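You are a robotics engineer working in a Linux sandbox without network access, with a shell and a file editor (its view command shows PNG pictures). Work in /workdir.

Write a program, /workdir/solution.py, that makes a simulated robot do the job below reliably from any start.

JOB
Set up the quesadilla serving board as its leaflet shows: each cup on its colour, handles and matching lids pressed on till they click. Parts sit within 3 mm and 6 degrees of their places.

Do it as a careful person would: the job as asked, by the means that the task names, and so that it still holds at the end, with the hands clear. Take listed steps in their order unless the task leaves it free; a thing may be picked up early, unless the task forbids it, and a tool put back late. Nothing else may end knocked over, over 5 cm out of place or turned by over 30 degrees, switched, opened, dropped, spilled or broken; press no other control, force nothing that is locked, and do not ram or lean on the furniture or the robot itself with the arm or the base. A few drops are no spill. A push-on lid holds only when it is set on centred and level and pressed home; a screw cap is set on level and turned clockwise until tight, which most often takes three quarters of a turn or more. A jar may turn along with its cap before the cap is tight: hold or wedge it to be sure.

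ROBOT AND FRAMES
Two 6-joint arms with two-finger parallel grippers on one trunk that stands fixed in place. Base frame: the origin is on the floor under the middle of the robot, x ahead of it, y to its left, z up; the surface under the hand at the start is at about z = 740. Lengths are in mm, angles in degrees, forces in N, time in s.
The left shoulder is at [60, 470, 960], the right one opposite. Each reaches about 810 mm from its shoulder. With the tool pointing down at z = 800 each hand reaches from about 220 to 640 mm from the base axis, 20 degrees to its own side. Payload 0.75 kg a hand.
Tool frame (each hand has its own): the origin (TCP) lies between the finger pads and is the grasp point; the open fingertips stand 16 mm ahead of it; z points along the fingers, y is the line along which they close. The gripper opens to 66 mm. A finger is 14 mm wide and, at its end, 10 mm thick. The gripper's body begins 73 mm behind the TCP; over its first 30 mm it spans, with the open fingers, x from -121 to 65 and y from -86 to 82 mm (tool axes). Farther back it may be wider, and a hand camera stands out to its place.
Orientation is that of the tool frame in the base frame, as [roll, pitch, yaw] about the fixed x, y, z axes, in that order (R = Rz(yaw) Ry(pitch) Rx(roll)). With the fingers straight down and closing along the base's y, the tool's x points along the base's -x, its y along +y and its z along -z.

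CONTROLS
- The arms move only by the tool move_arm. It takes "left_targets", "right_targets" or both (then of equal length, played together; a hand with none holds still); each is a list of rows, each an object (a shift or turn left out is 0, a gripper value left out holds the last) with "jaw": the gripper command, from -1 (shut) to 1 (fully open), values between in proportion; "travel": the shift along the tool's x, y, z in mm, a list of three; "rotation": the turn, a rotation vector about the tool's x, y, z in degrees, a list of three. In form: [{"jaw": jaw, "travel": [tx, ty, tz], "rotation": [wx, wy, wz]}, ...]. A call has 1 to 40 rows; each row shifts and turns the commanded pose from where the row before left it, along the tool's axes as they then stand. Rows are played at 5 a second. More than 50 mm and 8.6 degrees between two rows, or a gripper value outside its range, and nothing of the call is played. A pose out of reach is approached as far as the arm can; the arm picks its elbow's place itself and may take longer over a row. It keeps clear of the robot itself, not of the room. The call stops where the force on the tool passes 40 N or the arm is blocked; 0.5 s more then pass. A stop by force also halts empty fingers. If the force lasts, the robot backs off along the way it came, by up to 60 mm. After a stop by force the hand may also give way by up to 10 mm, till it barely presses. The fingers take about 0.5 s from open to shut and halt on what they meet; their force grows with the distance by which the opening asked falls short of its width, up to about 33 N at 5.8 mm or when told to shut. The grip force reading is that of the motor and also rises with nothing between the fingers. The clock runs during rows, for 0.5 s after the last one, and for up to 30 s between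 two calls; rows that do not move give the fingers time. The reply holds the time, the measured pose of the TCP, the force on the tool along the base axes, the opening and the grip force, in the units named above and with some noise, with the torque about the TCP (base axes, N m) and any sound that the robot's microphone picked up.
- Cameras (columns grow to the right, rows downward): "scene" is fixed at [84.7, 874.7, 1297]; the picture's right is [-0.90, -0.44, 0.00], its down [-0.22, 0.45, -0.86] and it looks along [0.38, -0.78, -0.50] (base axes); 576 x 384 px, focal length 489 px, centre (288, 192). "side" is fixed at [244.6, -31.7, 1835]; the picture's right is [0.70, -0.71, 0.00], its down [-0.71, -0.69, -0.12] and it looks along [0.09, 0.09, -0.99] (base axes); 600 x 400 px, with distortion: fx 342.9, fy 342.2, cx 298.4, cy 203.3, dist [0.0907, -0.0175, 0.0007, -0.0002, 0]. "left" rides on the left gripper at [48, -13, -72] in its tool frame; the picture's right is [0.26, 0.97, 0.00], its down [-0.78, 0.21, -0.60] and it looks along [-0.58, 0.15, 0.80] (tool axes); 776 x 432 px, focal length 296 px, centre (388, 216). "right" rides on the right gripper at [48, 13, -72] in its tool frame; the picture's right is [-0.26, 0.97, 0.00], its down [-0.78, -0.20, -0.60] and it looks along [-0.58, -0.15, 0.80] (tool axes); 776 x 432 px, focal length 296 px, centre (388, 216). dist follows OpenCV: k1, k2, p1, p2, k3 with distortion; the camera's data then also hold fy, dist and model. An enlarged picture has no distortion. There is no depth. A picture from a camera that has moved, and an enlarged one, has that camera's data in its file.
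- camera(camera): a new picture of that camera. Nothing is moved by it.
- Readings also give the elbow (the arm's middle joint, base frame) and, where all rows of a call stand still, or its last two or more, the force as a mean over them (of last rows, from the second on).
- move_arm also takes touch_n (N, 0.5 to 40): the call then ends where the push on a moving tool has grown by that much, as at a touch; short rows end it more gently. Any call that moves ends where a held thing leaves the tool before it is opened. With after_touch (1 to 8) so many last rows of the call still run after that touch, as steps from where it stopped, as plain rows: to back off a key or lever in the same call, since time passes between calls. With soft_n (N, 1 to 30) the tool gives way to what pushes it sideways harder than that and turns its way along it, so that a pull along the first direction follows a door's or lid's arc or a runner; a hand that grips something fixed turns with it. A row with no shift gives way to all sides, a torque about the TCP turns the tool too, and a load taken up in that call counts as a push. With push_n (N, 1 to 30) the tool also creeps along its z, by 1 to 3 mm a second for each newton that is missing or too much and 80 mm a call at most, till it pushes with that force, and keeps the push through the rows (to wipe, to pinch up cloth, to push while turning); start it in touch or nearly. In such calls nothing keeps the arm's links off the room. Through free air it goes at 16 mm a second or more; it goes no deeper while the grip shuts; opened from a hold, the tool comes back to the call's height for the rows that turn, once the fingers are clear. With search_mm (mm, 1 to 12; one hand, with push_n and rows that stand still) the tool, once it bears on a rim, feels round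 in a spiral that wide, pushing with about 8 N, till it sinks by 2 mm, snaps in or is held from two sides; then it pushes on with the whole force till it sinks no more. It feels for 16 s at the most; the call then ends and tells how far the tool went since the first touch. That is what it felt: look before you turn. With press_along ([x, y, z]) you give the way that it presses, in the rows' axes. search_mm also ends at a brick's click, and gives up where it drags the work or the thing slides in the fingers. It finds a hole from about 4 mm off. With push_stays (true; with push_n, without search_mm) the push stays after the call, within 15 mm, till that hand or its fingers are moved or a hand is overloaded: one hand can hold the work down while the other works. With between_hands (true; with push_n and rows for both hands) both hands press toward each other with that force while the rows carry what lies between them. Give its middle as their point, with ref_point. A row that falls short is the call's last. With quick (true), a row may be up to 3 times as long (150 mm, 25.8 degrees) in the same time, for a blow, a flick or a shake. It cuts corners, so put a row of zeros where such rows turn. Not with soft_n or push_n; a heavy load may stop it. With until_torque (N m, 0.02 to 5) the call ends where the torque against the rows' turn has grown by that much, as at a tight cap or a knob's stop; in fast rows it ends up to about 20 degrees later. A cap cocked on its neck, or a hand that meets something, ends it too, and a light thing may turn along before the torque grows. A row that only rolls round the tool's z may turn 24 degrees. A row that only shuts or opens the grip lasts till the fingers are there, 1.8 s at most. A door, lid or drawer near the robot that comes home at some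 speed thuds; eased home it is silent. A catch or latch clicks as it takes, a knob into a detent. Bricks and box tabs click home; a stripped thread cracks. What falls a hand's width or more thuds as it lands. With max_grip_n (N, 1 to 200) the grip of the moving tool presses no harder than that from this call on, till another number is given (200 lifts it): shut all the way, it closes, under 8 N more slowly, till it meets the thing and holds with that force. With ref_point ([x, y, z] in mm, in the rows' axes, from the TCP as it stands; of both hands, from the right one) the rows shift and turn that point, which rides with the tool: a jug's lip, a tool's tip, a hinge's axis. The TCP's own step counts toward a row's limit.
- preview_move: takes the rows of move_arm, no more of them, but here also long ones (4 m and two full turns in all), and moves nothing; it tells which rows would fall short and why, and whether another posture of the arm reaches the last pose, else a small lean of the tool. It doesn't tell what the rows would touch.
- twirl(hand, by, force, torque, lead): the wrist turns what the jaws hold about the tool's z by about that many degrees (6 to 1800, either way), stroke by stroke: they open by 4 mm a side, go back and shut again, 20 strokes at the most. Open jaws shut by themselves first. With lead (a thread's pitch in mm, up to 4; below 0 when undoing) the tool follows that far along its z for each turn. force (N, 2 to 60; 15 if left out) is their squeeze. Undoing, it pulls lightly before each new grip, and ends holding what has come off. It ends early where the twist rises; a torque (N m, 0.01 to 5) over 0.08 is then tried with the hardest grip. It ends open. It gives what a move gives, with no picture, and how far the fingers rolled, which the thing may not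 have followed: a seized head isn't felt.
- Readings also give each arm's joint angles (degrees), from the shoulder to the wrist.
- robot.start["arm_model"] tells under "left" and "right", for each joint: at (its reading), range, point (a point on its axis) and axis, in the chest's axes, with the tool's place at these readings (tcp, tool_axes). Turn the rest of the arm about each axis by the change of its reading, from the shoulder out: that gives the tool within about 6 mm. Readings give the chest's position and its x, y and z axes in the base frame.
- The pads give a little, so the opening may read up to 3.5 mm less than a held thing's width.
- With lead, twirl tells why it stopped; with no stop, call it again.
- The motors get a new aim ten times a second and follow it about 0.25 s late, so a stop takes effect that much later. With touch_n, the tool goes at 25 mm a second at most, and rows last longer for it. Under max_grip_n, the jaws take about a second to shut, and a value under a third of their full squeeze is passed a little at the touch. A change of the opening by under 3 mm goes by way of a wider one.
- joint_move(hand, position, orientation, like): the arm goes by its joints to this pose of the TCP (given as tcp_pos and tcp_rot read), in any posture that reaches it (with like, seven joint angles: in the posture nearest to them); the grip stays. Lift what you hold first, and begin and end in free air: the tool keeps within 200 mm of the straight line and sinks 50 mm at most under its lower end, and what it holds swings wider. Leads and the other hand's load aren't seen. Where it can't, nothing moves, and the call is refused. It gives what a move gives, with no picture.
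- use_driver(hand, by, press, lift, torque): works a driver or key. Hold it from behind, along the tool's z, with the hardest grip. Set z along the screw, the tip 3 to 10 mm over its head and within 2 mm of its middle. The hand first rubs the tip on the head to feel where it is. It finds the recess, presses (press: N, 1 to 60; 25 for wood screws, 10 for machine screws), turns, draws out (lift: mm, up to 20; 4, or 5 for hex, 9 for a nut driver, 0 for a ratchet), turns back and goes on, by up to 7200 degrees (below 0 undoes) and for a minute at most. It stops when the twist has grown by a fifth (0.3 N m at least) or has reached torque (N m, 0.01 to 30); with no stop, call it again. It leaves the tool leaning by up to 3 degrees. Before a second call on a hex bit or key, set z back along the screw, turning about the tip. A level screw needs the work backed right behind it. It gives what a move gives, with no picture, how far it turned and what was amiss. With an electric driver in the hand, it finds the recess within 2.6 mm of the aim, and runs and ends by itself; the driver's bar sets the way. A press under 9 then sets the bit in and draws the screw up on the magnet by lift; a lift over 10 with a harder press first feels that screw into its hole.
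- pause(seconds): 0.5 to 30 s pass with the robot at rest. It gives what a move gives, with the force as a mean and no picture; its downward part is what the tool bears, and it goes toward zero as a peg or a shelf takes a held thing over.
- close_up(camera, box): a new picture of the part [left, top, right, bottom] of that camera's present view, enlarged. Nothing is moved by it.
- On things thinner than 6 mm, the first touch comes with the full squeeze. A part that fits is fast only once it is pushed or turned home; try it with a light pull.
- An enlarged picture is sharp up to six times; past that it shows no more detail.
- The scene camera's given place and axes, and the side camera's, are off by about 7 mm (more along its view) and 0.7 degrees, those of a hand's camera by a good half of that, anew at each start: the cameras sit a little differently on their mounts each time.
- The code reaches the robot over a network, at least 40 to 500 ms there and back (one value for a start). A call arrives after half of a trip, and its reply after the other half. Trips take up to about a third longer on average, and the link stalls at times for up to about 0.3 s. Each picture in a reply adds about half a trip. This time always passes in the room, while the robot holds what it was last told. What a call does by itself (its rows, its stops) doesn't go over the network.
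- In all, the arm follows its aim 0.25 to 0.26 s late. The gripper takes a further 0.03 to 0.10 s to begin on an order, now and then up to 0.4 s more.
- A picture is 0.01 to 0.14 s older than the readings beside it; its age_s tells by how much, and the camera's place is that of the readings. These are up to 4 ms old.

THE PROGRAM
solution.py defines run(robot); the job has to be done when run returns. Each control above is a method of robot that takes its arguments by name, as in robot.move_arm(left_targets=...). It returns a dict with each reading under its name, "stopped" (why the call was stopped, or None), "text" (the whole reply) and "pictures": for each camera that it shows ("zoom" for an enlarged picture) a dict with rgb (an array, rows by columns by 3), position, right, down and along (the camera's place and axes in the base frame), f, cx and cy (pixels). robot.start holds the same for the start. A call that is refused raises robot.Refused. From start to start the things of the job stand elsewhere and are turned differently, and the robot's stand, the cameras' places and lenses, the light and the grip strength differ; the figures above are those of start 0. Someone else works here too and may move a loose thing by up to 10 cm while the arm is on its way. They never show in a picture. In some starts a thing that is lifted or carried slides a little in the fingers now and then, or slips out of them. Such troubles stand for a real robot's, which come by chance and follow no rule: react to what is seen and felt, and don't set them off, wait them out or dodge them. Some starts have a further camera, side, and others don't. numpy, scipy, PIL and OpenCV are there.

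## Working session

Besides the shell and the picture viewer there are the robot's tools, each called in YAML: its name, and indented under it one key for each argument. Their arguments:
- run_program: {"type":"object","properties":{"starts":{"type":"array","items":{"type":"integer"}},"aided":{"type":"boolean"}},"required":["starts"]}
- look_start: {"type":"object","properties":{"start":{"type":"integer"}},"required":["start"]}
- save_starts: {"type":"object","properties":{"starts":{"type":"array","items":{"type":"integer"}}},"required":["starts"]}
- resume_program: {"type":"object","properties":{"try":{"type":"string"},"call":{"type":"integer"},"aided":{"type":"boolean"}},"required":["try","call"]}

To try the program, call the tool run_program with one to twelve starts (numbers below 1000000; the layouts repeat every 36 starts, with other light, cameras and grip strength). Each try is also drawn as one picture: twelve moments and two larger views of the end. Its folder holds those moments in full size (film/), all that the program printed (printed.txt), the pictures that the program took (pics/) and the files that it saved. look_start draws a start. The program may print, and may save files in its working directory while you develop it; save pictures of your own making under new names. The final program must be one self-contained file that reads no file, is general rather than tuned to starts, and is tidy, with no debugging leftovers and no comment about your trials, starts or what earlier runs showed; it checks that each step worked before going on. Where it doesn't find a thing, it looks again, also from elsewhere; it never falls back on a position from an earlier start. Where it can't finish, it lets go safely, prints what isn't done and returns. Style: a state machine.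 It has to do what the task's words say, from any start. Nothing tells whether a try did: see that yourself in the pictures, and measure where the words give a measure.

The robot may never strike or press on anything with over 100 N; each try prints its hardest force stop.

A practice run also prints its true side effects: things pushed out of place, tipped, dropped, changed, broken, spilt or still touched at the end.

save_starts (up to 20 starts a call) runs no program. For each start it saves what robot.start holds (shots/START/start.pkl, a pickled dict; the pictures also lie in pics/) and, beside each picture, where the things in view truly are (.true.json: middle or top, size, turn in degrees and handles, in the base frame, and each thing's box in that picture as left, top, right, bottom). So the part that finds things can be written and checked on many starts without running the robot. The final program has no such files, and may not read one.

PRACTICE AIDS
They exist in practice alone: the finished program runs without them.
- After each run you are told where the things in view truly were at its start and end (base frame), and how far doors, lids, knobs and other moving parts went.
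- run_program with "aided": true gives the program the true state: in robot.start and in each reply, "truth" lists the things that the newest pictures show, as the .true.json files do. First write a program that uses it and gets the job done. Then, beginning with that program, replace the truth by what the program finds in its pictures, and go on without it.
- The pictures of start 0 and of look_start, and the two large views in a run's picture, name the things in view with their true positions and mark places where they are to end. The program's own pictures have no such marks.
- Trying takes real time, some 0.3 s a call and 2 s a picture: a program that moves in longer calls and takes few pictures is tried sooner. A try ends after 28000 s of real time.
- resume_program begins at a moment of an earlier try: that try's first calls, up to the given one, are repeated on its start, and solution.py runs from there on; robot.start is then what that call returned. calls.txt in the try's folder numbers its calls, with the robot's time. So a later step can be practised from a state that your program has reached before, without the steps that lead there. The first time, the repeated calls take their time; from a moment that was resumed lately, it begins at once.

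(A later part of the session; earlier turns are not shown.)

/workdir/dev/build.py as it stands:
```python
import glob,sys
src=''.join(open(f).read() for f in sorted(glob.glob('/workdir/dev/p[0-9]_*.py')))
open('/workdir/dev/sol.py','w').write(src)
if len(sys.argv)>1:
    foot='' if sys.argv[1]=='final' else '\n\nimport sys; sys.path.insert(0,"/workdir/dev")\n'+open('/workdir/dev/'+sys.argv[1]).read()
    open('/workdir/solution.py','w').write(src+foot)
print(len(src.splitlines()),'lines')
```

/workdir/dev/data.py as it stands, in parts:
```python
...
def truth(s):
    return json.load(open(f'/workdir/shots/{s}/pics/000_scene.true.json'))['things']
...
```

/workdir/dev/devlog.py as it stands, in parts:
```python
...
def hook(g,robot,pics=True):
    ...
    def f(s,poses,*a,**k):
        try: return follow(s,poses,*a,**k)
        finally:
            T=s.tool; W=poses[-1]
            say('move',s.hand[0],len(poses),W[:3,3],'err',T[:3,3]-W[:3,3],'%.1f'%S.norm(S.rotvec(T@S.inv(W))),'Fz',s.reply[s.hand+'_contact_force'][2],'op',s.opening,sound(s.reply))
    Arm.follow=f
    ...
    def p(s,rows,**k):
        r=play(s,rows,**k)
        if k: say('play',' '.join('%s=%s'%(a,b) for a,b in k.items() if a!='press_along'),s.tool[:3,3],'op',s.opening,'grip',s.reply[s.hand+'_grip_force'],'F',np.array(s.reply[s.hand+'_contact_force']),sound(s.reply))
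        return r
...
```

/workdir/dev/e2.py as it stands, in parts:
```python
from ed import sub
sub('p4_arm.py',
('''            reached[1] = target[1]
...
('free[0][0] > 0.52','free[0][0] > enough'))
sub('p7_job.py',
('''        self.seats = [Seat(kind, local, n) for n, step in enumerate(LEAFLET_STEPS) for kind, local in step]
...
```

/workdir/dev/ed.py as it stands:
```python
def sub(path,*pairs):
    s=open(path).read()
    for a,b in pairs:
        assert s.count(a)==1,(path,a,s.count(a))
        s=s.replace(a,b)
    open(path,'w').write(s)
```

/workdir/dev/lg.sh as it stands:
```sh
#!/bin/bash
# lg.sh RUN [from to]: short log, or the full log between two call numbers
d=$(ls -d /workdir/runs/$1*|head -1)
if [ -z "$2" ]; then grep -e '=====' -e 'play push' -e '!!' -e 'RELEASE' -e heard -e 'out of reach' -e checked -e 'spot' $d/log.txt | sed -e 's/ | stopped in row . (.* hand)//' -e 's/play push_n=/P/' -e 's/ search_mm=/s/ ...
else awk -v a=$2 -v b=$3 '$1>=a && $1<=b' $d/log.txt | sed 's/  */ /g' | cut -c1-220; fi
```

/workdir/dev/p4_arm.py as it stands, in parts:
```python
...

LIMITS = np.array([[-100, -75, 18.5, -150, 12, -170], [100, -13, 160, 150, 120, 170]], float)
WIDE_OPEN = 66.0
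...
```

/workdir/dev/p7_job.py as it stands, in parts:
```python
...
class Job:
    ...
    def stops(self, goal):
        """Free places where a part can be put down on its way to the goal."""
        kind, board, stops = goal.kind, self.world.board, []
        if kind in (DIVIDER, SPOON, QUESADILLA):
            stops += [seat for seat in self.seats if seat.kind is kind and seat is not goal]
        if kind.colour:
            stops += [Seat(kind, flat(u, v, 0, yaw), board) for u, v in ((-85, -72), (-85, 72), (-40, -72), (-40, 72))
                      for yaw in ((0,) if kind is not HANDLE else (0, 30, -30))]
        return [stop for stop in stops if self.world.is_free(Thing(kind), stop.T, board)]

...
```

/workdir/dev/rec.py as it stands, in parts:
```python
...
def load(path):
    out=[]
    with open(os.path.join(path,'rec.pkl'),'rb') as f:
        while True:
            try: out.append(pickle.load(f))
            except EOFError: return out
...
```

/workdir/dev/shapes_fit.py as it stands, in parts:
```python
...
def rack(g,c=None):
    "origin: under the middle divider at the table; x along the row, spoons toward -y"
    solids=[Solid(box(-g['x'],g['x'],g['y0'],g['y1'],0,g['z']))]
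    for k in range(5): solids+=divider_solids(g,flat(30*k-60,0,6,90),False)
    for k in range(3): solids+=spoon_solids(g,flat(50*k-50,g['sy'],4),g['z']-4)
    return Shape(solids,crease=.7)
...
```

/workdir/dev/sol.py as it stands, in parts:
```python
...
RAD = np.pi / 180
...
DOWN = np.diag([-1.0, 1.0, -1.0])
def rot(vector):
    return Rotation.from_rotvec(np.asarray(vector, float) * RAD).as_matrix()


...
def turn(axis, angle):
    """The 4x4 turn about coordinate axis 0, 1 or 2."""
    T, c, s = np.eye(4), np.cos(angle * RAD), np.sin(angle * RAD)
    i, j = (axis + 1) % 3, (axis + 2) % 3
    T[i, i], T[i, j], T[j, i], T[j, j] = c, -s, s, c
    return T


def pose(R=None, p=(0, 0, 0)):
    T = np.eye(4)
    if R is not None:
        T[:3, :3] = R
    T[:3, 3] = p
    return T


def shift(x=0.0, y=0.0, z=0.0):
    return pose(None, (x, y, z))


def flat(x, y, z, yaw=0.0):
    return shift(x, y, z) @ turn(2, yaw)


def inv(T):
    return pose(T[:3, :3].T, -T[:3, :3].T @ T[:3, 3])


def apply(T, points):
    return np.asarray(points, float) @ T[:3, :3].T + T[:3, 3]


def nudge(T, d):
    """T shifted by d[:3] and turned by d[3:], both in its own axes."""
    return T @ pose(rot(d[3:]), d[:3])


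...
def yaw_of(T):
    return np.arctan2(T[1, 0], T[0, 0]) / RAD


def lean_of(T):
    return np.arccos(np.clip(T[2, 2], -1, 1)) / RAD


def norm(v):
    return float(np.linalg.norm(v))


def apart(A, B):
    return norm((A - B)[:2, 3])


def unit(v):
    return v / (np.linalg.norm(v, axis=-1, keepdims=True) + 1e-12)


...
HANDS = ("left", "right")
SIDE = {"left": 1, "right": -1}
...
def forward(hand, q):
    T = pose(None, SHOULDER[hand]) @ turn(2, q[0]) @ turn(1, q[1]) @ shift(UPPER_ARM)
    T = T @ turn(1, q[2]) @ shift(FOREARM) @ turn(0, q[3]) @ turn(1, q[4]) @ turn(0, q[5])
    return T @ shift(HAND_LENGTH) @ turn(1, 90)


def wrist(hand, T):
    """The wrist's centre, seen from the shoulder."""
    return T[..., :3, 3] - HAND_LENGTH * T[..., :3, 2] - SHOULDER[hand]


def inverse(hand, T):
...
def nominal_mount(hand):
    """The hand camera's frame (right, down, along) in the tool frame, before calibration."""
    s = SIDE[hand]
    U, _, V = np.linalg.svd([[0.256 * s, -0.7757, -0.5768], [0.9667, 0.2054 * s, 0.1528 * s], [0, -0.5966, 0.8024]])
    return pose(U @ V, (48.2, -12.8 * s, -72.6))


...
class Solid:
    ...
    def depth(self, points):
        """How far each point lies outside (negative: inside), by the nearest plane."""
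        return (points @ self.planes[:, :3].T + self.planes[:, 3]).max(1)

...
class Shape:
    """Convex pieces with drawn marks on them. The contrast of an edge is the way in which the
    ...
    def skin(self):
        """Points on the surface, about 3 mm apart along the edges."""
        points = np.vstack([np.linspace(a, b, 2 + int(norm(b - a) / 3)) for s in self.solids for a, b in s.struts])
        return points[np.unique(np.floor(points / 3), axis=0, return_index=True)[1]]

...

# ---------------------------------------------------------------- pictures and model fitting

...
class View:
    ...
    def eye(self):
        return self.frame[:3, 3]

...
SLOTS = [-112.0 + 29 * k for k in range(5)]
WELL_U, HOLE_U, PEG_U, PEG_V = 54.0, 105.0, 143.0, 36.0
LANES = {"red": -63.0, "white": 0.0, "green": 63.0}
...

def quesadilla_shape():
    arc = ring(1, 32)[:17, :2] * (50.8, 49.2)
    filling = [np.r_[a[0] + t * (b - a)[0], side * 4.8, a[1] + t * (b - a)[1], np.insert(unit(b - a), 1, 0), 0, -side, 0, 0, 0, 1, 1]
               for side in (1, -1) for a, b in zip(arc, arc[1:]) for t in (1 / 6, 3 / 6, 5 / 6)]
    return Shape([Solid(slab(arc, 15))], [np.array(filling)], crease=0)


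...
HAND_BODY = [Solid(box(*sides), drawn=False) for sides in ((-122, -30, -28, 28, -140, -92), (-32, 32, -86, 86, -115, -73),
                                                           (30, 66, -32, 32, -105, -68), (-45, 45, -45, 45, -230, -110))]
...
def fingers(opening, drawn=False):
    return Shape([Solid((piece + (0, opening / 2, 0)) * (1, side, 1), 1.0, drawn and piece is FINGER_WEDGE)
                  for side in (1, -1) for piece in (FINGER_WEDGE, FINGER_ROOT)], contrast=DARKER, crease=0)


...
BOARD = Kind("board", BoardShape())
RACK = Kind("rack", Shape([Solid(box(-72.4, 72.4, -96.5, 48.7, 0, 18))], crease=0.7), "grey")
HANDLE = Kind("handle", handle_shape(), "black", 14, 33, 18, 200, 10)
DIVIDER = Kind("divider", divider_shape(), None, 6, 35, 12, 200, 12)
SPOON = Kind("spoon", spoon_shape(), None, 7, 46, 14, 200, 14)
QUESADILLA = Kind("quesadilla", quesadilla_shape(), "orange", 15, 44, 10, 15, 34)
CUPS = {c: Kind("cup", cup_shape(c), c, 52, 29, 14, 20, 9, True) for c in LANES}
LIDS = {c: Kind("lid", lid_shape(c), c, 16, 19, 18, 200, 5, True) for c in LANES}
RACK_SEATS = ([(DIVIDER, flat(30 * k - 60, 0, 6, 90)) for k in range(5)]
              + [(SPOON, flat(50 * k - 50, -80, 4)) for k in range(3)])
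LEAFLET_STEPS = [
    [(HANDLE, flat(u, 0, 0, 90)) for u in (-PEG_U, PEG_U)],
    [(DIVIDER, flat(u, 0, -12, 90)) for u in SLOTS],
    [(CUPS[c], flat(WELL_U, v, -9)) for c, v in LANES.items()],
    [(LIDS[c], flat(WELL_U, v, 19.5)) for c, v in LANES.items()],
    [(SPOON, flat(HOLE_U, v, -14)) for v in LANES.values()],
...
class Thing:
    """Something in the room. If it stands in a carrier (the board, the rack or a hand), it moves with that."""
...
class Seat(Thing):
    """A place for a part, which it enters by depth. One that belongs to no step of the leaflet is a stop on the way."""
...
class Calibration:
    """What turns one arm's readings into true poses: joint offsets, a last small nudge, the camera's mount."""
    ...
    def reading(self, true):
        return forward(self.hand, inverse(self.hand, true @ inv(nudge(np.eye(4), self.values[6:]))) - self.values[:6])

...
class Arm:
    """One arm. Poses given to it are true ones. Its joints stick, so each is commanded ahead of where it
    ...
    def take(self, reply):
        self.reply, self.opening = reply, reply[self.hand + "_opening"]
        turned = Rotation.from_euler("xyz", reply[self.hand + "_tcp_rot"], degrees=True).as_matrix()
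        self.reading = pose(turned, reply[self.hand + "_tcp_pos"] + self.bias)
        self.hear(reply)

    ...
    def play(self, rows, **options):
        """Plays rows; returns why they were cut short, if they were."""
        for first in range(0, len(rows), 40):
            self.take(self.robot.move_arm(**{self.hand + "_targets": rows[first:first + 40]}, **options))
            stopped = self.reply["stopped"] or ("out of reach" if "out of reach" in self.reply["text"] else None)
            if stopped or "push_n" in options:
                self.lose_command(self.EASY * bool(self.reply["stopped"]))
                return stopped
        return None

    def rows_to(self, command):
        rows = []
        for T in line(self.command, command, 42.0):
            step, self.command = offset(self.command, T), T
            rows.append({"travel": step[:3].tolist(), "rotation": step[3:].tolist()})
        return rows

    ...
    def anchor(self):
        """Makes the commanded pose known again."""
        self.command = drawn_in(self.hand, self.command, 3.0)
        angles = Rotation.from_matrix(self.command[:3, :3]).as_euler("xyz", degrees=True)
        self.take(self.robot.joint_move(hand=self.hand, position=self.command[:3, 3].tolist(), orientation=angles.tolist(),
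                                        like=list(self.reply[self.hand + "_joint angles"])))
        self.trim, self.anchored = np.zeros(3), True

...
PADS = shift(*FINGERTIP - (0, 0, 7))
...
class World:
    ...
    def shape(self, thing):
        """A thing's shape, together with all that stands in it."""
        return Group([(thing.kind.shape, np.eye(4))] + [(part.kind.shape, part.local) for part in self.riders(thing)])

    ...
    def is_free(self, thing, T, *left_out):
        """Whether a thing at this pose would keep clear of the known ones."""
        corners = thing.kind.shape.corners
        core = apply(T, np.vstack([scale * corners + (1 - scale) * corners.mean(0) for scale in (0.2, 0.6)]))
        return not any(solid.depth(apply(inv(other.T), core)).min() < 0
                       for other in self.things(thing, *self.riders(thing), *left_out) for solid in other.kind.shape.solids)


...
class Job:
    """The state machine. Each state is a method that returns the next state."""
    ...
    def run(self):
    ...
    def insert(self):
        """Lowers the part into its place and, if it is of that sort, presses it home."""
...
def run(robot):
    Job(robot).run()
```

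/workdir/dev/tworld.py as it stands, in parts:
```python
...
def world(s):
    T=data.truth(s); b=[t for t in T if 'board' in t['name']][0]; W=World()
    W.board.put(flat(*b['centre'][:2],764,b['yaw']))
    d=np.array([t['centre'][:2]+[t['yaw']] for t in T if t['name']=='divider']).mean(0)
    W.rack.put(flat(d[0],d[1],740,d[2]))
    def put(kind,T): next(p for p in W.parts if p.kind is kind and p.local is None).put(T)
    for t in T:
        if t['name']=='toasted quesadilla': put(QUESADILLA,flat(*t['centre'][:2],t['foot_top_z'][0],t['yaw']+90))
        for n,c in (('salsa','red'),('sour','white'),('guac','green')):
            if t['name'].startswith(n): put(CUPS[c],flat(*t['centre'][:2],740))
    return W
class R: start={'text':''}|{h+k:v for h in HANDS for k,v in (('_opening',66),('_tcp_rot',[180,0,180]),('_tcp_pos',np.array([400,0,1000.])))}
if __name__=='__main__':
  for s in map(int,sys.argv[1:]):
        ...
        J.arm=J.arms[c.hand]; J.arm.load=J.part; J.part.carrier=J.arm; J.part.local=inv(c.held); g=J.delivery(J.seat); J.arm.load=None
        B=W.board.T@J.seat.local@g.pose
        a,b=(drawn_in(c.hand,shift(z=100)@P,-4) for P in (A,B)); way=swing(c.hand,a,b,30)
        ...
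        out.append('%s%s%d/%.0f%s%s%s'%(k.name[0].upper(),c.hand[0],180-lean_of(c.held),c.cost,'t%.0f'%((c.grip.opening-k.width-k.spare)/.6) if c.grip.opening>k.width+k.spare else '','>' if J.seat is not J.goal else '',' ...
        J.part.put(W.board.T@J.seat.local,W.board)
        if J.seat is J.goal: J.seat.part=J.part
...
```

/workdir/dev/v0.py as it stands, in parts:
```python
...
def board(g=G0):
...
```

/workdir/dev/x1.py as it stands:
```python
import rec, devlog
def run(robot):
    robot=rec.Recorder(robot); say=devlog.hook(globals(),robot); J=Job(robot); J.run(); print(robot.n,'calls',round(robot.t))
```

```bash
cd /workdir/dev; cat > e3.py <<'E'
from ed import sub
sub('p4_arm.py',('[-100, -75, 18.5,','[-100, -110, 18.5,'))
sub('p7_job.py',
('''        kind, board, stops = goal.kind, self.world.board, []
''','''        kind, board, rack = goal.kind, self.world.board, self.world.rack
        stops = [Seat(kind, local, rack, RACK.height - local[2, 3]) for other, local in RACK_SEATS if other is kind]
'''),
('if self.world.is_free(Thing(kind), stop.T, board)]','if stop.located and self.world.is_free(Thing(kind), stop.T, stop.carrier)]'))
E
python e3.py; python build.py x1.py; (python tworld.py 0 1 2 3 4 5 6 7 8 9 > /tmp/t1.txt 2>&1 &  python tworld.py 10 11 12 13 14 15 16 17 18 19 > /tmp/t2.txt 2>&1; wait); cat /tmp/t1.txt /tmp/t2.txt
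```

```text
1720 lines
0 [411. 115.] Dl0/0 Dl0/0 Dl0/0 Dl7/0 Dl0/0 Cr16/1 Cr24/4~9 Cr24/1 Sl24/2 Sl7/1 Sl0/0 Ql0/1 Ql0/1 Ql0/1 Ql32/14t36 5s
1 [389. -75.] Dl7/1> Dr16/1 Dl16/3~12 Dl16/1 Dl7/0 Dl0/0 Cr0/0 Cr24/2 Cr0/0 Sr32/3 Sr48/6 Sl40/6 Ql32/7~39 Ql16/4 Ql16/3 Ql32/5 5s
2 [381. -93.] Dl16/1> Dr7/0 Dl24/4 Dl16/2 Dl7/1 Dl7/0 Cr0/0 Cr32/3 Cr0/0 Sr32/3 Sr48/6 Sl0/0> s-- Qr32/7 Ql16/5 Ql16/3 Ql24/4 7s
3 [395. -80.] Dl7/1> Dr16/1 Dl24/3 Dl16/1 Dl7/1 Dl7/0 Cr0/0 Cr16/1 Cr0/0 Sr32/2 Sr40/5 Sl0/0> s-- Qr32/5 Ql16/5 Ql32/5 Ql40/12t24 9s
4 [386. 115.] Dl0/0 Dl0/0 Dl7/0 Dl7/0 Dl0/0 Cl24/2 Cl24/1 Cr24/1 Sl16/1 Sl7/1 Sl0/0 Ql0/1 Ql0/1 Ql24/5 Ql32/10t24 5s
5 [398.  77.] Dl0/0 Dl0/0 Dl0/0 Dl0/0 Dl0/0 Cr7/0 Cr24/1 Cr24/1 Sl32/2 Sl16/1 Sl7/0 Ql0/1 Ql0/1 Ql0/1 Ql16/3 3s
6 [412.  18.] Dl7/1 Dl0/0 Dl0/0 Dl0/0 Dl0/0 Cr16/1 Cr0/0 Cr7/1 Sl24/2> Sr7/0 Sl32/3 Sl24/2 Ql0/2 Ql16/3 Ql40/7 Qr24/3> Ql0/1 5s
7 [388. 127.] Dl0/0 Dl0/0 Dl0/0 Dl0/0 Dl0/0 Cr16/0 Cr32/3 Cl24/2 Sl16/1 Sl7/0 Sl0/0 Ql0/1 Ql0/1 Ql0/1 Ql16/5 3s
8 [424.  83.] Dl0/0 Dl0/0 Dl0/0 Dl0/0 Dl0/0 Cr7/0 Cl40/5 Cr24/2 Sl32/3 Sl24/1 Sl7/1 Ql0/1 Ql0/2 Ql7/2 Ql32/13t36 5s
9 [425.  54.] Dl7/0 Dl0/0 Dl0/0 Dl0/0 Dl0/0 Cr7/0 Cr48/8 Cr24/1 Sl32/5~30 Sl24/2 Sl16/1 Ql0/1 Ql7/2 Ql16/3 Ql48/17t36 5s
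10 [399. -68.] Dl32/6~19 Dl24/3 Dl16/1 Dl7/0 Dl0/0 Cr0/0 Cr24/1 Cr0/0 Sr32/2 Sr40/5 Sl40/6 Ql32/6 Ql16/4 Ql16/3 Ql32/5 6s
11 [379.  26.] Dl0/0 Dl0/0 Dl0/0 Dl0/0 Dl0/0 Cr32/3 Cr7/0 Cr7/1 Sl32/4 Sl24/2 Sl16/1 Ql0/1 Ql16/3 Ql16/8t12~2 Ql32/9t24 5s
12 [388. -94.] Dl16/1> Dr7/0 Dl24/4~13 Dl16/2 Dl16/1 Dl7/0 Cr0/0 Cr0/0 Cr0/0 Sr32/3 Sr48/7 Sl0/0> s-- Ql7/0> Qr0/1 Ql32/6 Qr40/14t36 Ql40/17t48 19s
13 [392.  23.] Dl7/0 Dl0/0 Dl0/0 Dl0/0 Dl0/0 Cr24/1 Cr16/1 Cr7/0 Sl32/4 Sl24/3 Sl24/2 Ql0/1 Ql0/1 Ql32/8t12 Ql32/10t24 5s
14 [396.  14.] Dl16/1> Dr7/0 Dl16/1> Dr7/0 Dl16/3 Dl16/1 Dl7/0 Cr32/3 Cr16/1 Cr16/2 Sl0/0 Sl0/0 Sl7/0 Ql7/0> Qr0/1 Ql24/6 Ql16/4 Ql7/3 9s
15 [404.  29.] Dl7/0 Dl0/0 Dl0/0 Dl0/0 Dl0/0 Cr24/2 Cr7/0 Cr16/1 Sl40/5 Sl32/2 Sl24/2 Ql0/2 Ql16/4 Ql32/10t24 Ql40/14t36 9s
16 [387.  12.] Dl7/0 Dl0/0 Dl0/0 Dl0/0 Dl0/0 Cr7/1 Cr0/0 Cr0/0 Sl40/5 Sl32/3 Sl24/2 Ql0/2 Ql0/1 Ql0/1 Ql24/4 4s
17 [376.  32.] Dl0/0 Dl0/0 Dl0/0 Dl0/0 Dl0/0 Cr0/0 Cr7/0 Cr16/0 Sl32/3 Sl24/2 Sl16/1 Ql0/1 Ql0/1 Ql16/4 Ql32/7 3s
18 [389. -28.] Dl16/2 Dl7/1 Dl7/0 Dl0/0 Dl0/0 Cr0/0 Cr7/0 Cr7/0 Sr40/6 Sl32/5 Sl32/3 Ql16/3 Ql24/5 Ql32/10t24 Qr40/14t36 8s
19 [ 434. -129.] Dl24/4>~17 Dr7/0 Dl24/4> Dr7/0 Dl24/4> Dr7/0 Dl24/4 Dl16/3~12 Cr24/1 Cr0/0 Cr0/0 Sr24/2 Sr40/4 Sl0/0> s-- Qr32/5 Qr32/9t12 Ql32/8~43 Ql32/6 11s
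```

```bash
cd /workdir/dev; sed -i 's/J.part.put(W.board.T@J.seat.local,W.board)/J.part.put(J.seat.T,J.seat.carrier)/; s/B=W.board.T@J.seat.local@g.pose/B=J.seat.T@g.pose/' tworld.py; (python tworld.py 2 3 > /tmp/t1.txt 2>&1 &  python tworld.py 12 19 > /tmp/t2.txt 2>&1; wait); cat /tmp/t1.txt /tmp/t2.txt; python -m pyflakes sol.py 2>&1 | head
```

```text
2 [381. -93.] Dl16/1> Dr7/0 Dl24/4 Dl16/2 Dl7/1 Dl7/0 Cr0/0 Cr32/3 Cr0/0 Sr32/3 Sr48/6 Sl0/0> Sr32/3 Qr32/7 Ql16/5 Ql16/3 Ql24/4 11s
3 [395. -80.] Dl7/1> Dr16/1 Dl24/3 Dl16/1 Dl7/1 Dl7/0 Cr0/0 Cr16/1 Cr0/0 Sr32/2 Sr40/5 Sl0/0> Sr32/3 Qr32/5 Ql16/5 Ql32/5 Ql40/12t24 11s
12 [388. -94.] Dl16/1> Dr7/0 Dl24/4~13 Dl16/2 Dl16/1 Dl7/0 Cr0/0 Cr0/0 Cr0/0 Sr32/3 Sr48/7 Sl0/0> Sr32/4 Ql40/8 Ql24/6 Qr40/14t36 Ql40/17t48 19s
19 [ 434. -129.] Dl24/4>~17 Dr7/0 Dl24/4> Dr7/0 Dl24/4> Dr7/0 Dl24/4 Dl16/3~12 Cr24/1 Cr0/0 Cr0/0 Sr24/2 Sr40/4 Sl0/0> Sr24/2 Qr32/5 Qr40/8 Ql32/8~43 Ql32/6 15s
python3.13: No module named pyflakes
```

```bash
cd /workdir/dev; cat > mock.py <<'E'
"dev only: a crude stand-in for the robot, to exercise the program's logic"
import sys,os,time; sys.path.insert(0,'/workdir/dev')
import numpy as np, cv2, data, sol as S
from sol import *
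COL={'board':(150,95,60),'rack':(150,155,155),'handle':(45,45,48),'divider':(175,145,95),'spoon':(200,160,110),'quesadilla':(228,185,120),'red':(205,50,45),'green':(70,150,70),'white':(245,245,243)}
CLEAR={'divider':1.4,'spoon':1.4,'cup':3.5,'handle':1.4,'lid':1.6}
class Obj:
    def __init__(s,kind,T): s.kind,s.T,s.fast,s.hand,s.inside=kind,T,False,None,None
def paint(o,p,n,ray):
    k=o.kind; c=np.tile(np.array(COL[k.colour if k.round else k.name],'f4'),(len(p),1)); u,v=p[:,0],p[:,1]; top=n[:,2]>.99
    if k is BOARD:
        for x in SLOTS: c[top&(abs(u-x)<3.6)&(abs(v)<25.6)]*=.35
        q=p+ray*(-9.6/np.minimum(ray[:,2:],-1e-3))
        for col,y in LANES.items():
            c[top&(np.hypot(u-HOLE_U,v-y)<4.8)]*=.35; w=top&(np.hypot(u-WELL_U,v-y)<24); c[w]*=.7
            c[w&(np.hypot(q[:,0]-WELL_U,q[:,1]-y)<14)]=COL[col]
    if k.name=='cup': c[top&(np.hypot(u,v)<22.8)]*=.72
    if k is QUESADILLA: c[(abs(v)<4.8)&(n[:,2]>-.5)]=(240,165,45)
    return c
class Mock:
    class Refused(Exception): pass
    def __init__(s,start,seed=0,slips=(),moves=(),lying=.5):
        s.rng=rng=np.random.default_rng(seed*100+start); T=data.truth(start); b=[t for t in T if 'board' in t['name']][0]
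        s.board=Obj(BOARD,flat(*b['centre'][:2],764,b['yaw']))
        d=np.array([t['centre'][:2]+[t['yaw']] for t in T if t['name']=='divider']).mean(0); s.rack=Obj(RACK,flat(d[0],d[1],740,d[2]))
        s.objs=[s.board,s.rack]+[Obj(k,s.rack.T@l) for k,l in RACK_SEATS]
        for t in T:
            if t['name']=='toasted quesadilla': s.objs.append(Obj(QUESADILLA,flat(*t['centre'][:2],t['foot_top_z'][0],t['yaw']+90)))
            for n,c in (('salsa','red'),('sour','white'),('guac','green')):
                if t['name'].startswith(n): s.objs.append(Obj(CUPS[c],flat(*t['centre'][:2],740)))
        for k in [HANDLE,HANDLE,*LIDS.values()]:
            while True:
                P=flat(rng.uniform(290,640),b['centre'][1]-rng.uniform(0,430),740-5*0,rng.uniform(0,360))
                if s.roomy(k,P,38): s.objs.append(Obj(k,P)); break
        s.cal={h:Calibration(h) for h in HANDS}; s.q={};s.cmd={};s.op={};s.wander={};s.load={h:None for h in HANDS};s.sag={}
        for h in HANDS:
            s.cal[h].values=np.r_[rng.normal(size=6)*Calibration.SPREAD[:6]*.7,np.zeros(6)]; s.cal[h].mount=nudge(nominal_mount(h),np.r_[rng.normal(size=3)*2,rng.normal(size=3)*.2])
            s.cmd[h]=flat(400,250*SIDE[h],1010)@pose(DOWN); s.q[h]=inverse(h,s.cmd[h]); s.op[h]=66.; s.wander[h]=np.zeros(6); s.sag[h]=rng.uniform(-.5,0)
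        s.heard=[]; s.n=0; s.lifts=0; s.slips=dict(slips); s.moves=dict(moves); s.lying=lying; s.notes=[]; s.t=0; s.slip_at=None; s.start=s.reply()
        y,x=np.mgrid[:432,:776]; s.rays=np.dstack([(x-387.5)/296,(y-215.5)/296,np.ones(x.shape)]).astype('f4')
    def note(s,*a):
        t=' '.join(map(str,a))
        if not s.notes or s.notes[-1][1]!=t: s.notes.append((s.n,t)); print('   mock',s.n,t,flush=True)
    def roomy(s,k,P,gap,*out):
        pts=apply(P,k.shape.skin[::3])[:,:2]
        for o in s.objs:
            if o in out or o.hand: continue
            if o.kind in (BOARD,RACK):
                if o.kind.shape.solids[0].depth(apply(inv(o.T),np.c_[pts,0*pts[:,0]+750])).min()<gap: return False
            elif apart(o.T,P)<330 and np.linalg.norm(apply(o.T,o.kind.shape.skin[::5])[None,:,:2]-pts[:,None],axis=2).min()<gap: return False
        return True
    def true(s,h): return s.cal[h].true(forward(h,s.q[h]))
    def reply(s,stopped=None):
        r={'stopped':stopped,'text':'\n'.join(['heard: '+', '.join(s.heard)] if s.heard else []),'time_s':s.n}; s.heard=[]
        for h in HANDS:
            T=forward(h,s.q[h]); r|={h+'_tcp_pos':T[:3,3].round(1),h+'_tcp_rot':Rotation.from_matrix(T[:3,:3]).as_euler('xyz',degrees=True).round(1),h+'_opening':round(s.op[h],1),h+'_joint angles':[0]*7,h+'_contact_force':[0,0,0],h+'_grip_force':0}
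        return r
    def seats(s,k):
        out=[s.board.T@l for st in LEAFLET_STEPS for kk,l in st if kk.name==k.name and k.name in CLEAR and k.name!='lid']+[s.rack.T@l for kk,l in RACK_SEATS if kk is k]
        return out+[o.T@shift(z=28.5) for o in s.objs if k.name=='lid' and o.kind.name=='cup' and lean_of(o.T)<8]
    def contact(s,o,T):
        "the shift that keeps a part out of what is under it"
        k=o.kind
        for P in s.seats(k) if lean_of(T)<12 else ():
            d=(P-T)[:3,3]; r=norm(d[:2])
            if r<12 and d[2]>-k.depth:
                if r<CLEAR[k.name] or o.inside:
                    o.inside=True; push=np.r_[d[:2]*max(0,1-(2 if k.name=='cup' else .5)/max(r,1e-6)),max(0,d[2]+(k.clicks and not o.fast))]
                    if k.clicks and not o.fast and d[2]>2: o.fast=True; s.heard.append('snap')
                    if o.fast: push[2]=d[2]
                    return push
                return np.array([0,0,d[2]+k.depth])
        if o.fast: return min(((P-T)[:3,3] for P in s.seats(k)),key=norm)
        o.inside=False; pts=apply(T,k.shape.corners); floor=np.full(len(pts),740.)
        for b,z in ((s.board,764),(s.rack,758)): floor[b.kind.shape.solids[0].depth(apply(inv(b.T),np.c_[pts[:,:2],0*floor+750]))<0]=z
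        return np.array([0,0,max(0,(floor-pts[:,2]).max())])
    def step(s,h):
        c=inverse(h,s.cmd[h]); s.wander[h]=.8*s.wander[h]+.6*s.rng.normal(size=6)*[.06,.15,.2,.1,.12,.1]
        lever=norm(wrist(h,s.cmd[h])[:2])/500
        lo=np.array([-.15,s.sag[h]-2.2*lever,-.75,-.15,-.25,-.2])+s.wander[h]; hi=np.array([.15,s.sag[h],0,.2,.25,.2])+s.wander[h]
        s.q[h]=c-np.clip(c-s.q[h],lo,hi); s.comply(h)
    def comply(s,h):
        o=s.load[h]; T=s.true(h)
        if o:
            d=s.contact(o,T@o.rel[h])
            if d.any(): s.q[h]=inverse(h,s.cal[h].reading(shift(*d)@T)); T=s.true(h)
            if sum(x is o for x in s.load.values())==1: o.T=T@o.rel[h]
            if s.slip_at is not None and o.T[2,3]>s.slip_at: s.slip_at=None; s.note('SLIP',o.kind.title); s.drop(h,True)
        s.watch(h,T)
    def watch(s,h,T):
        hand=Shape(fingers(round(s.op[h])).solids+HAND_BODY); held=s.load[h]
        if apply(T,hand.corners)[:,2].min()<739: s.note('HIT table by',h)
        for o in s.objs:
            if o is held or norm((o.T-T)[:3,3])>300: continue
            p=apply(inv(T)@o.T,o.kind.shape.skin); d=min(x.depth(p).min() for x in hand.solids)
            if o.kind in (BOARD,RACK): d=min(d,o.kind.shape.solids[0].depth(apply(inv(o.T)@T,hand.corners)).min())
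            if d<-1.5: s.note('HIT',o.kind.title,'by',h,'hand')
            if held and o.kind not in (BOARD,RACK) and (held.kind.name,o.kind.name)!=('lid','cup') and apart(o.T,held.T)<120:
                p=apply(inv(o.T)@held.T,held.kind.shape.skin)
                if min(x.depth(p).min() for x in o.kind.shape.solids)<-1.5: s.note('HIT',o.kind.title,'by held',held.kind.title)
    def drop(s,h,slip=False):
        o=s.load[h]; s.load[h]=None; s.op[h]=.1 if slip else s.op[h]
        if o in s.load.values(): return
        o.hand=None; k=o.kind
        if o.fast: return
        if slip:
            down=s.rng.random()<s.lying and not k.round
            for i in range(200):
                P=flat(*(o.T[:2,3]+s.rng.normal(size=2)*(15+i)),800,yaw_of(o.T)+s.rng.normal()*20)@turn(0,s.rng.choice([90,-90]) if down or k in (SPOON,DIVIDER) else 0)
                if s.roomy(k,P,4,o): break
            o.T=P
        elif lean_of(o.T)<12: o.T=flat(*o.T[:3,3],yaw_of(o.T))
        z=o.T[2,3]
        for _ in range(300):
            o.T=shift(z=-1)@o.T; d=s.contact(o,o.T); o.T=shift(*d)@o.T
            if d[2]>0: break
        if slip: s.note('lands',o.T[:3,3].round(),'lean',round(lean_of(o.T)))
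        elif z-o.T[2,3]>8: s.note('FELL',k.title,round(z-o.T[2,3]))
    def jaws(s,h,w):
        T=s.true(h)
        if s.load[h]:
            if w>s.op[h]+1: s.drop(h); s.op[h]=w
            return
        for o in s.objs[2:] if w<s.op[h] else ():
            if norm((o.T-T)[:3,3])>120: continue
            g=np.mgrid[-2:8.5:2.5,-s.op[h]/2:s.op[h]/2:.25,4:16.5:2].reshape(3,-1).T; p=apply(inv(o.T)@T,g); y=g[np.min([x.depth(p) for x in o.kind.shape.solids],0)<0,1]
            if len(y) and np.ptp(y)>w:
                rel=inv(T)@o.T; rel=shift(y=-(y.min()+y.max())/2)@rel; width=np.ptp(y)
                if abs(rel[1,1])>.6 and o.kind in (HANDLE,DIVIDER,QUESADILLA):
                    a=np.cross(rel[:3,1],[0,np.sign(rel[1,1]),0]); rel=PADS@pose(rot(unit(a)*np.arcsin(min(1,norm(a)))/RAD))@inv(PADS)@rel; rel[1,3]=0; width=o.kind.width
                o.rel=getattr(o,'rel',{})|{h:rel}; o.hand=h; s.load[h]=o; s.op[h]=max(width-1.2,2); s.lifts+=1; o.inside=o.inside or any(norm((P-o.T)[:3,3])<3 for P in s.seats(o.kind))
                if s.lifts in s.slips: s.slip_at=o.T[2,3]+s.slips[s.lifts]
                return
        s.op[h]=max(w,.1)
    def move_arm(s,left_targets=None,right_targets=None,push_n=None,press_along=None,search_mm=None,max_grip_n=None,**k):
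        s.n+=1; h='left' if left_targets else 'right'; rows=left_targets or right_targets; assert 1<=len(rows)<=40; short=False
        for r in rows: assert norm(r.get('travel',0))<=50 and norm(r.get('rotation',0))<=8.6,r
        for r in rows:
            s.cmd[h]=nudge(s.cmd[h],np.r_[r.get('travel',[0,0,0]),r.get('rotation',[0,0,0])]); q=inverse(h,s.cmd[h])
            short|=norm(wrist(h,s.cmd[h]))>605.8 or q[1]>-8.7 or q[4]>126 or max(abs(q[3]),abs(q[5]))>175
            s.step(h)
            if 'jaw' in r: s.jaws(h,(r['jaw']+1)*33)
        stopped=None
        if push_n:
            o=s.load[h]; searched=False
            for _ in range(80):
                z=s.true(h)[2,3]; s.q[h]=inverse(h,shift(z=-(4 if push_n>10 and o and o.inside else 1))@forward(h,s.q[h])); s.comply(h)
                if s.true(h)[2,3]>z-.05:
                    near=[P for P in s.seats(o.kind) if apart(P,o.T)<4] if search_mm and not o.inside and not searched else []; searched=True
                    if not near or s.rng.random()<.2: break
                    s.q[h]=inverse(h,shift(*(near[0]-o.T)[:2,3])@forward(h,s.q[h]))
            stopped='sank' if search_mm and o and o.inside else None
            for g in HANDS: s.cmd[g]=forward(g,s.q[g]+(Arm.EASY if stopped and g==h else 0))
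        if s.lifts in s.moves and not s.load[h] and len(rows)>9: s.shove(s.moves.pop(s.lifts))
        r=s.reply(stopped); r['text']+='\nout of reach'*bool(short); return r
    def shove(s,name):
        os_=[o for o in s.objs if o.kind.name==name and (o is s.board or o.T[2,3]<745)]
        if not os_: return
        o=os_[s.rng.integers(len(os_))]; riders=[x for x in s.objs[2:] if o.kind in (BOARD,RACK) and o.kind.shape.solids[0].depth(apply(inv(o.T),[[*x.T[:2,3],750]]))[0]<0]
        for i in range(300):
            a=s.rng.uniform(0,6.3); r=s.rng.uniform(40,100)*(1-i/320); P=shift(r*np.cos(a),r*np.sin(a))@o.T@turn(2,s.rng.normal()*8)
            if s.roomy(o.kind,P,12,o,*riders) and 270<P[0,3]<680:
                for x in riders: x.T=P@inv(o.T)@x.T
                o.T=P; s.note('MOVED',o.kind.title,round(r)); return
    def joint_move(s,hand,position,orientation,like=None):
        s.n+=1; s.cmd[hand]=pose(Rotation.from_euler('xyz',orientation,degrees=True).as_matrix(),position); s.step(hand); return s.reply()
    def pause(s,seconds): s.n+=1; return s.reply()
    def camera(s,camera):
        s.n+=1; h=camera; F=s.true(h)@s.cal[h].mount; eye=F[:3,3]; D=s.rays@F[:3,:3].T.astype('f4')
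        with np.errstate(divide='ignore'): depth=np.where(D[...,2]<-1e-3,(740-eye[2])/D[...,2],1e5).astype('f4')
        X=eye+D*depth[...,None]; table=(X[...,0]>215)&(X[...,0]<900)&(abs(X[...,1])<750)
        im=np.where(table[...,None],np.float32([235,190,138]),np.float32([120,130,160])); depth[~table]=1e5; L=unit(np.array([.3,.4,1]))
        items=[(o,o.kind.shape.solids,o.T) for o in s.objs]+[(None,fingers(round(s.op[g])).solids+(HAND_BODY if g!=h else []),s.true(g)) for g in HANDS]
        for o,solids,T in items:
            e=apply(inv(T),eye)
            for x in solids:
                C=apply(inv(F)@T,x.corners)
                if C[:,2].max()<5: continue
                uv=C[:,:2]/np.maximum(C[:,2:],1)*296+(388,216); a=np.clip(uv.min(0)-2,0,(776,432)).astype(int); b=np.clip(uv.max(0)+2,0,(776,432)).astype(int)
                if (b<=a).any(): continue
                w=np.s_[a[1]:b[1],a[0]:b[0]]; ray=D[w].reshape(-1,3)@T[:3,:3].astype('f4'); N=x.planes[:,:3].astype('f4'); st=(N@e+x.planes[:,3]).astype('f4')
                sl=ray@N.T; sl[sl==0]=1e-9; t=-st/sl; en=np.where(sl<0,t,0); i=en.argmax(1); en=en.max(1); hit=(en<np.where(sl>0,t,1e5).min(1))&(en<depth[w].ravel())&(en>0)
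                if hit.any():
                    n=N[i[hit]]; c=paint(o,e+ray[hit]*en[hit,None],n,ray[hit]) if o else np.float32([40,38,38])
                    m=hit.reshape(depth[w].shape); im[w][m]=c*(.72+.28*(n@T[:3,:3].T@L))[:,None]; depth[w][m]=en[hit]
        im=np.clip(cv2.GaussianBlur(im,(0,0),.8)+s.rng.normal(size=im.shape)*2,0,255).astype('u1'); R=forward(h,s.q[h])@nominal_mount(h)
        r=s.reply(); r['pictures']={h:dict(rgb=im,position=R[:3,3],right=R[:3,0],down=R[:3,1],along=R[:3,2],f=296,cx=388,cy=216)}; return r
    def verdict(s):
        bad=[]
        for st in LEAFLET_STEPS:
            for k,l in st:
                P=s.board.T@l; o=min((o for o in s.objs if o.kind is k),key=lambda o:norm((o.T-P)[:3,3]))
                if norm((o.T-P)[:3,3])>3 or lean_of(o.T)>6 or k.clicks and not o.fast: bad.append('%s %.1f'%(k.title,norm((o.T-P)[:3,3])))
        return bad or 'DONE'
if __name__=='__main__':
    import devlog
    start=int(sys.argv[1]); kw=eval('dict(%s)'%' '.join(sys.argv[2:])); d='/tmp/mock/%d_%d'%(start,kw.get('seed',0)); os.makedirs(d,exist_ok=True); os.chdir(d); pics=kw.pop('pics',False)
    t=time.time(); R=Mock(start,**kw); devlog.hook(vars(S),R,pics); S.Job(R).run(); print('start',start,kw,R.verdict(),R.n,'calls %.0fs'%(time.time()-t))
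E
sed -i 's#^d=.*#d=$(ls -d /workdir/runs/$1* /tmp/mock/$1 2>/dev/null|head -1)#' lg.sh
export OMP_NUM_THREADS=1 OPENBLAS_NUM_THREADS=1; (timeout 560 python mock.py 2 pics=True > /tmp/k1.txt 2>&1 & timeout 560 python mock.py 15 > /tmp/k2.txt 2>&1; wait); tail -30 /tmp/k1.txt /tmp/k2.txt
```

```text
tail: option used in invalid context -- 3
```

```bash
cd /workdir/dev; tail -n 30 /tmp/k1.txt; tail -n 30 /tmp/k2.txt
```

```text
   mock 588 HIT divider by held quesadilla
598 CHOOSE: no way found to bring a quesadilla to its place
599 CHOOSE: no way found to bring a quesadilla to its place
600 CHOOSE: no way found to bring a quesadilla to its place
601 CHOOSE: no way found to bring a quesadilla to its place
602 CHOOSE: no way found to bring a quesadilla to its place
603 CHOOSE: no way found to bring a quesadilla to its place
604 CHOOSE: no way found to bring a quesadilla to its place
673 A spoon has not stayed where it was put.
799 Not done: a spoon is not in its place.
799 Not done: a quesadilla is not in its place.
start 2 {} ['quesadilla 3.5'] 800 calls 296s
300 GRASP: the hand does not get to the white cup
587 CHOOSE: no way found to bring a quesadilla to its place
588 CHOOSE: no way found to bring a quesadilla to its place
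589 CHOOSE: no way found to bring a quesadilla to its place
590 CHOOSE: no way found to bring a quesadilla to its place
591 CHOOSE: no way found to bring a quesadilla to its place
592 CHOOSE: no way found to bring a quesadilla to its place
593 CHOOSE: no way found to bring a quesadilla to its place
   mock 695 HIT divider by held quesadilla
711 A spoon has not stayed where it was put.
837 Not done: a spoon is not in its place.
837 Not done: a quesadilla is not in its place.
start 15 {} ['red lid 0.4', 'green lid 1.1'] 838 calls 302s
```

```bash
cd /workdir/dev; ./lg.sh 2_0 | grep -v spot | sed -n '/== spoon/,$p' | cut -c1-150; ./lg.sh 15_0 | grep -v spot | sed -n '/== red lid/,$p' | cut -c1-150
```

```text
420 ===== spoon from [319.3 136.6 744.1] to [105.0 63.0] right cost 2.9 lean 32 open 21
441 P3 [ 451.3 -197.0 820.5] op 6.3 F [0 0 0] 
442 P7s3.0 [ 446.9 -197.9 806.5] op 6.3 F [0 0 0] 
442 -- RELEASE height -0.3 off [-0.1 -0.6]
451 checked spoon [ 0.0 0.0 -0.0 0.2 0.6 -0.2] ok
451 ===== spoon from [311.6 186.4 744.0] to [105.0 0.0] right cost 6.0 lean 48 open 21
471 P3 [ 384.3 -202.3 802.7] op 6.3 F [0 0 0] 
471 -- RELEASE height -0.2 off [0.4 0.8]
480 checked spoon [ 0.0 -0.1 -0.1 0.3 0.4 -0.3] ok
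480 ===== spoon from [303.8 235.9 744.0] to [ 50.0 -80.0] RELAY left cost 0.0 lean 0 open 21
502 P3 [319.7 132.8 798.0] op 6.3 F [0 0 0] 
502 -- RELEASE height 0.2 off [-0.0 -0.6]
506 ===== spoon from [319.3 136.7 744.0] to [105.0 -63.0] right cost 3.4 lean 32 open 21
530 P3 [ 321.8 -200.3 806.6] op 6.6 F [0 0 0] 
530 -- RELEASE height -0.2 off [-0.2 0.5]
539 checked spoon [ 0.0 0.1 0.0 0.1 0.6 -0.2] ok
539 ===== quesadilla from [528.9 -11.2 739.4] to [-10.5 0.0] right cost 7.0 lean 32 open 25
560 -- RELEASE height 0.3 off [-0.9 -0.3]
567 checked quesadilla [-0.6 -0.3 0.0 -0.1 -0.0 0.3] ok
567 ===== quesadilla from [586.8 219.9 742.3] to [-39.5 0.0] left cost 5.0 lean 16 open 25
591 -- RELEASE height 2.1 off [-0.2 0.2]
598 checked quesadilla [-1.4 -2.9 0.0 0.2 0.0 -1.3] NOT OK
598 !! CHOOSE: no way found to bring a quesadilla to its place
599 !! CHOOSE: no way found to bring a quesadilla to its place
600 !! CHOOSE: no way found to bring a quesadilla to its place
601 !! CHOOSE: no way found to bring a quesadilla to its place
602 !! CHOOSE: no way found to bring a quesadilla to its place
603 !! CHOOSE: no way found to bring a quesadilla to its place
604 !! CHOOSE: no way found to bring a quesadilla to its place
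605 ===== quesadilla from [496.1 162.0 740.6] to [-68.5 0.0] left cost 3.3 lean 16 open 25
630 -- RELEASE height 0.9 off [0.6 0.1]
637 checked quesadilla [ 0.9 0.5 -0.0 0.1 -0.0 0.2] ok
637 ===== quesadilla from [581.9 118.0 742.9] to [-97.5 0.0] left cost 4.4 lean 16 open 25
659 -- RELEASE height 0.5 off [0.0 0.6]
666 checked quesadilla [ 0.0 0.7 -0.1 0.1 -0.0 0.2] ok
673 !! A spoon has not stayed where it was put.
673 checked spoon LOST -
673 checked spoon [ 0.2 -0.1 -0.2 0.4 0.2 -0.5] ok
673 checked spoon [ 0.4 0.0 -0.0 0.1 0.3 -0.1] ok
681 checked quesadilla [-0.0 0.7 -0.1 -0.0 -0.0 0.2] ok
681 checked quesadilla [ 1.0 0.5 -0.1 0.1 0.0 0.2] ok
681 checked quesadilla [-0.6 -0.3 -0.1 0.1 0.0 0.4] ok
799 !! Not done: a spoon is not in its place.
799 !! Not done: a quesadilla is not in its place.
359 ===== red lid from [ 631.5 -306.9 739.1] to [ 54.0 -63.0] right cost 0.5 lean 16 open 34
380 P14s3.0 [341.4 -29.4 811.4] op 14.8 F [0 0 0] heard: snap
380 -- RELEASE height -0.5 off [-0.0 -0.3]
385 checked red lid [ -1.7 -0.2 0.2 0.0 0.0 180.0] ok
385 ===== white lid from [ 476.8 -377.3 739.7] to [54.0 0.0] right cost 0.2 lean 8 open 34
406 P14s3.0 [404.7 -24.9 810.3] op 15.0 F [0 0 0] heard: snap
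406 -- RELEASE height 0.5 off [-0.2 -0.4]
411 checked white lid [ 0.2 -0.7 0.4 0.0 0.0 120.0] ok
411 ===== green lid from [ 594.1 -214.7 738.9] to [54.0 63.0] right cost 0.6 lean 16 open 34
434 P14s3.0 [464.1 -27.1 810.9] op 15.0 F [0 0 0] heard: snap
434 -- RELEASE height -0.8 off [-0.7 -0.7]
439 checked green lid [ 1.0 -1.5 0.4 0.0 -0.0 135.0] ok
439 ===== spoon from [311.4 343.5 743.9] to [105.0 63.0] left cost 5.4 lean 40 open 21
462 P3 [468.2 -73.3 805.4] op 6.3 F [0 0 0] 
462 -- RELEASE height -0.6 off [-0.5 -0.5]
471 checked spoon [ 0.1 -0.1 -0.0 0.1 0.0 -0.5] ok
471 ===== spoon from [304.1 243.4 743.8] to [105.0 0.0] left cost 2.5 lean 32 open 21
492 P3 [405.6 -69.2 803.0] op 6.3 F [0 0 0] 
492 -- RELEASE height -0.1 off [ 0.1 -0.5]
501 checked spoon [-0.0 0.1 0.0 0.3 -0.3 -0.6] ok
501 ===== spoon from [308.0 293.9 743.9] to [105.0 -63.0] left cost 1.6 lean 24 open 21
519 P3 [342.5 -77.2 805.7] op 6.3 F [0 0 0] 
519 -- RELEASE height -0.1 off [-0.2 -0.6]
528 checked spoon [ 0.0 -0.0 0.0 0.2 0.2 0.1] ok
528 ===== quesadilla from [529.0 322.9 742.1] to [-10.5 0.0] left cost 1.5 lean 0 open 25
550 -- RELEASE height -0.3 off [0.5 0.4]
557 checked quesadilla [ 0.6 -0.4 -0.0 0.0 0.0 -0.1] ok
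557 ===== quesadilla from [610.9 173.7 740.0] to [-39.5 0.0] left cost 3.8 lean 16 open 25
580 -- RELEASE height 0.9 off [-0.7 -0.1]
587 checked quesadilla [-1.1 -2.2 -0.0 -0.0 0.0 -1.2] NOT OK
587 !! CHOOSE: no way found to bring a quesadilla to its place
588 !! CHOOSE: no way found to bring a quesadilla to its place
589 !! CHOOSE: no way found to bring a quesadilla to its place
590 !! CHOOSE: no way found to bring a quesadilla to its place
591 !! CHOOSE: no way found to bring a quesadilla to its place
592 !! CHOOSE: no way found to bring a quesadilla to its place
593 !! CHOOSE: no way found to bring a quesadilla to its place
594 ===== quesadilla from [663.9 255.6 739.9] to [-97.5 0.0] left cost 10.6 lean 32 open 39
614 -- RELEASE height 0.4 off [-0.1 0.6]
621 checked quesadilla [-0.7 -0.5 -0.0 -0.0 -0.0 0.2] -
621 ===== quesadilla from [329.1 113.3 763.6] to [-97.5 0.0] left cost 1.5 lean 0 open 25
644 -- RELEASE height -0.3 off [0.1 0.6]
651 checked quesadilla [-0.6 -0.3 -0.1 -0.1 -0.0 -0.3] ok
651 ===== quesadilla from [643.1 82.6 739.4] to [-68.5 0.0] left cost 14.0 lean 48 open 39
671 -- RELEASE height 0.3 off [-0.9 0.1]
678 checked quesadilla [-0.3 -0.1 -0.0 0.3 0.0 0.1] -
678 ===== quesadilla from [329.6 113.0 763.7] to [-68.5 0.0] left cost 1.3 lean 0 open 25
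700 -- RELEASE height 0.1 off [-0.4 0.9]
707 checked quesadilla [-0.7 -0.8 -0.0 -0.1 -0.0 -0.9] ok
711 !! A spoon has not stayed where it was put.
711 checked spoon LOST -
711 checked spoon [-0.2 0.1 -0.1 0.2 -0.2 -0.5] ok
711 checked spoon [ 0.1 -0.1 -0.0 0.2 -0.1 -0.1] ok
719 checked quesadilla [-0.6 -0.2 -0.1 0.0 -0.0 -0.4] ok
719 checked quesadilla [-0.7 -0.8 -0.1 0.1 -0.0 -0.8] ok
719 checked quesadilla [ 0.5 -0.4 -0.1 0.1 -0.0 -0.2] ok
837 !! Not done: a spoon is not in its place.
837 !! Not done: a quesadilla is not in its place.
```

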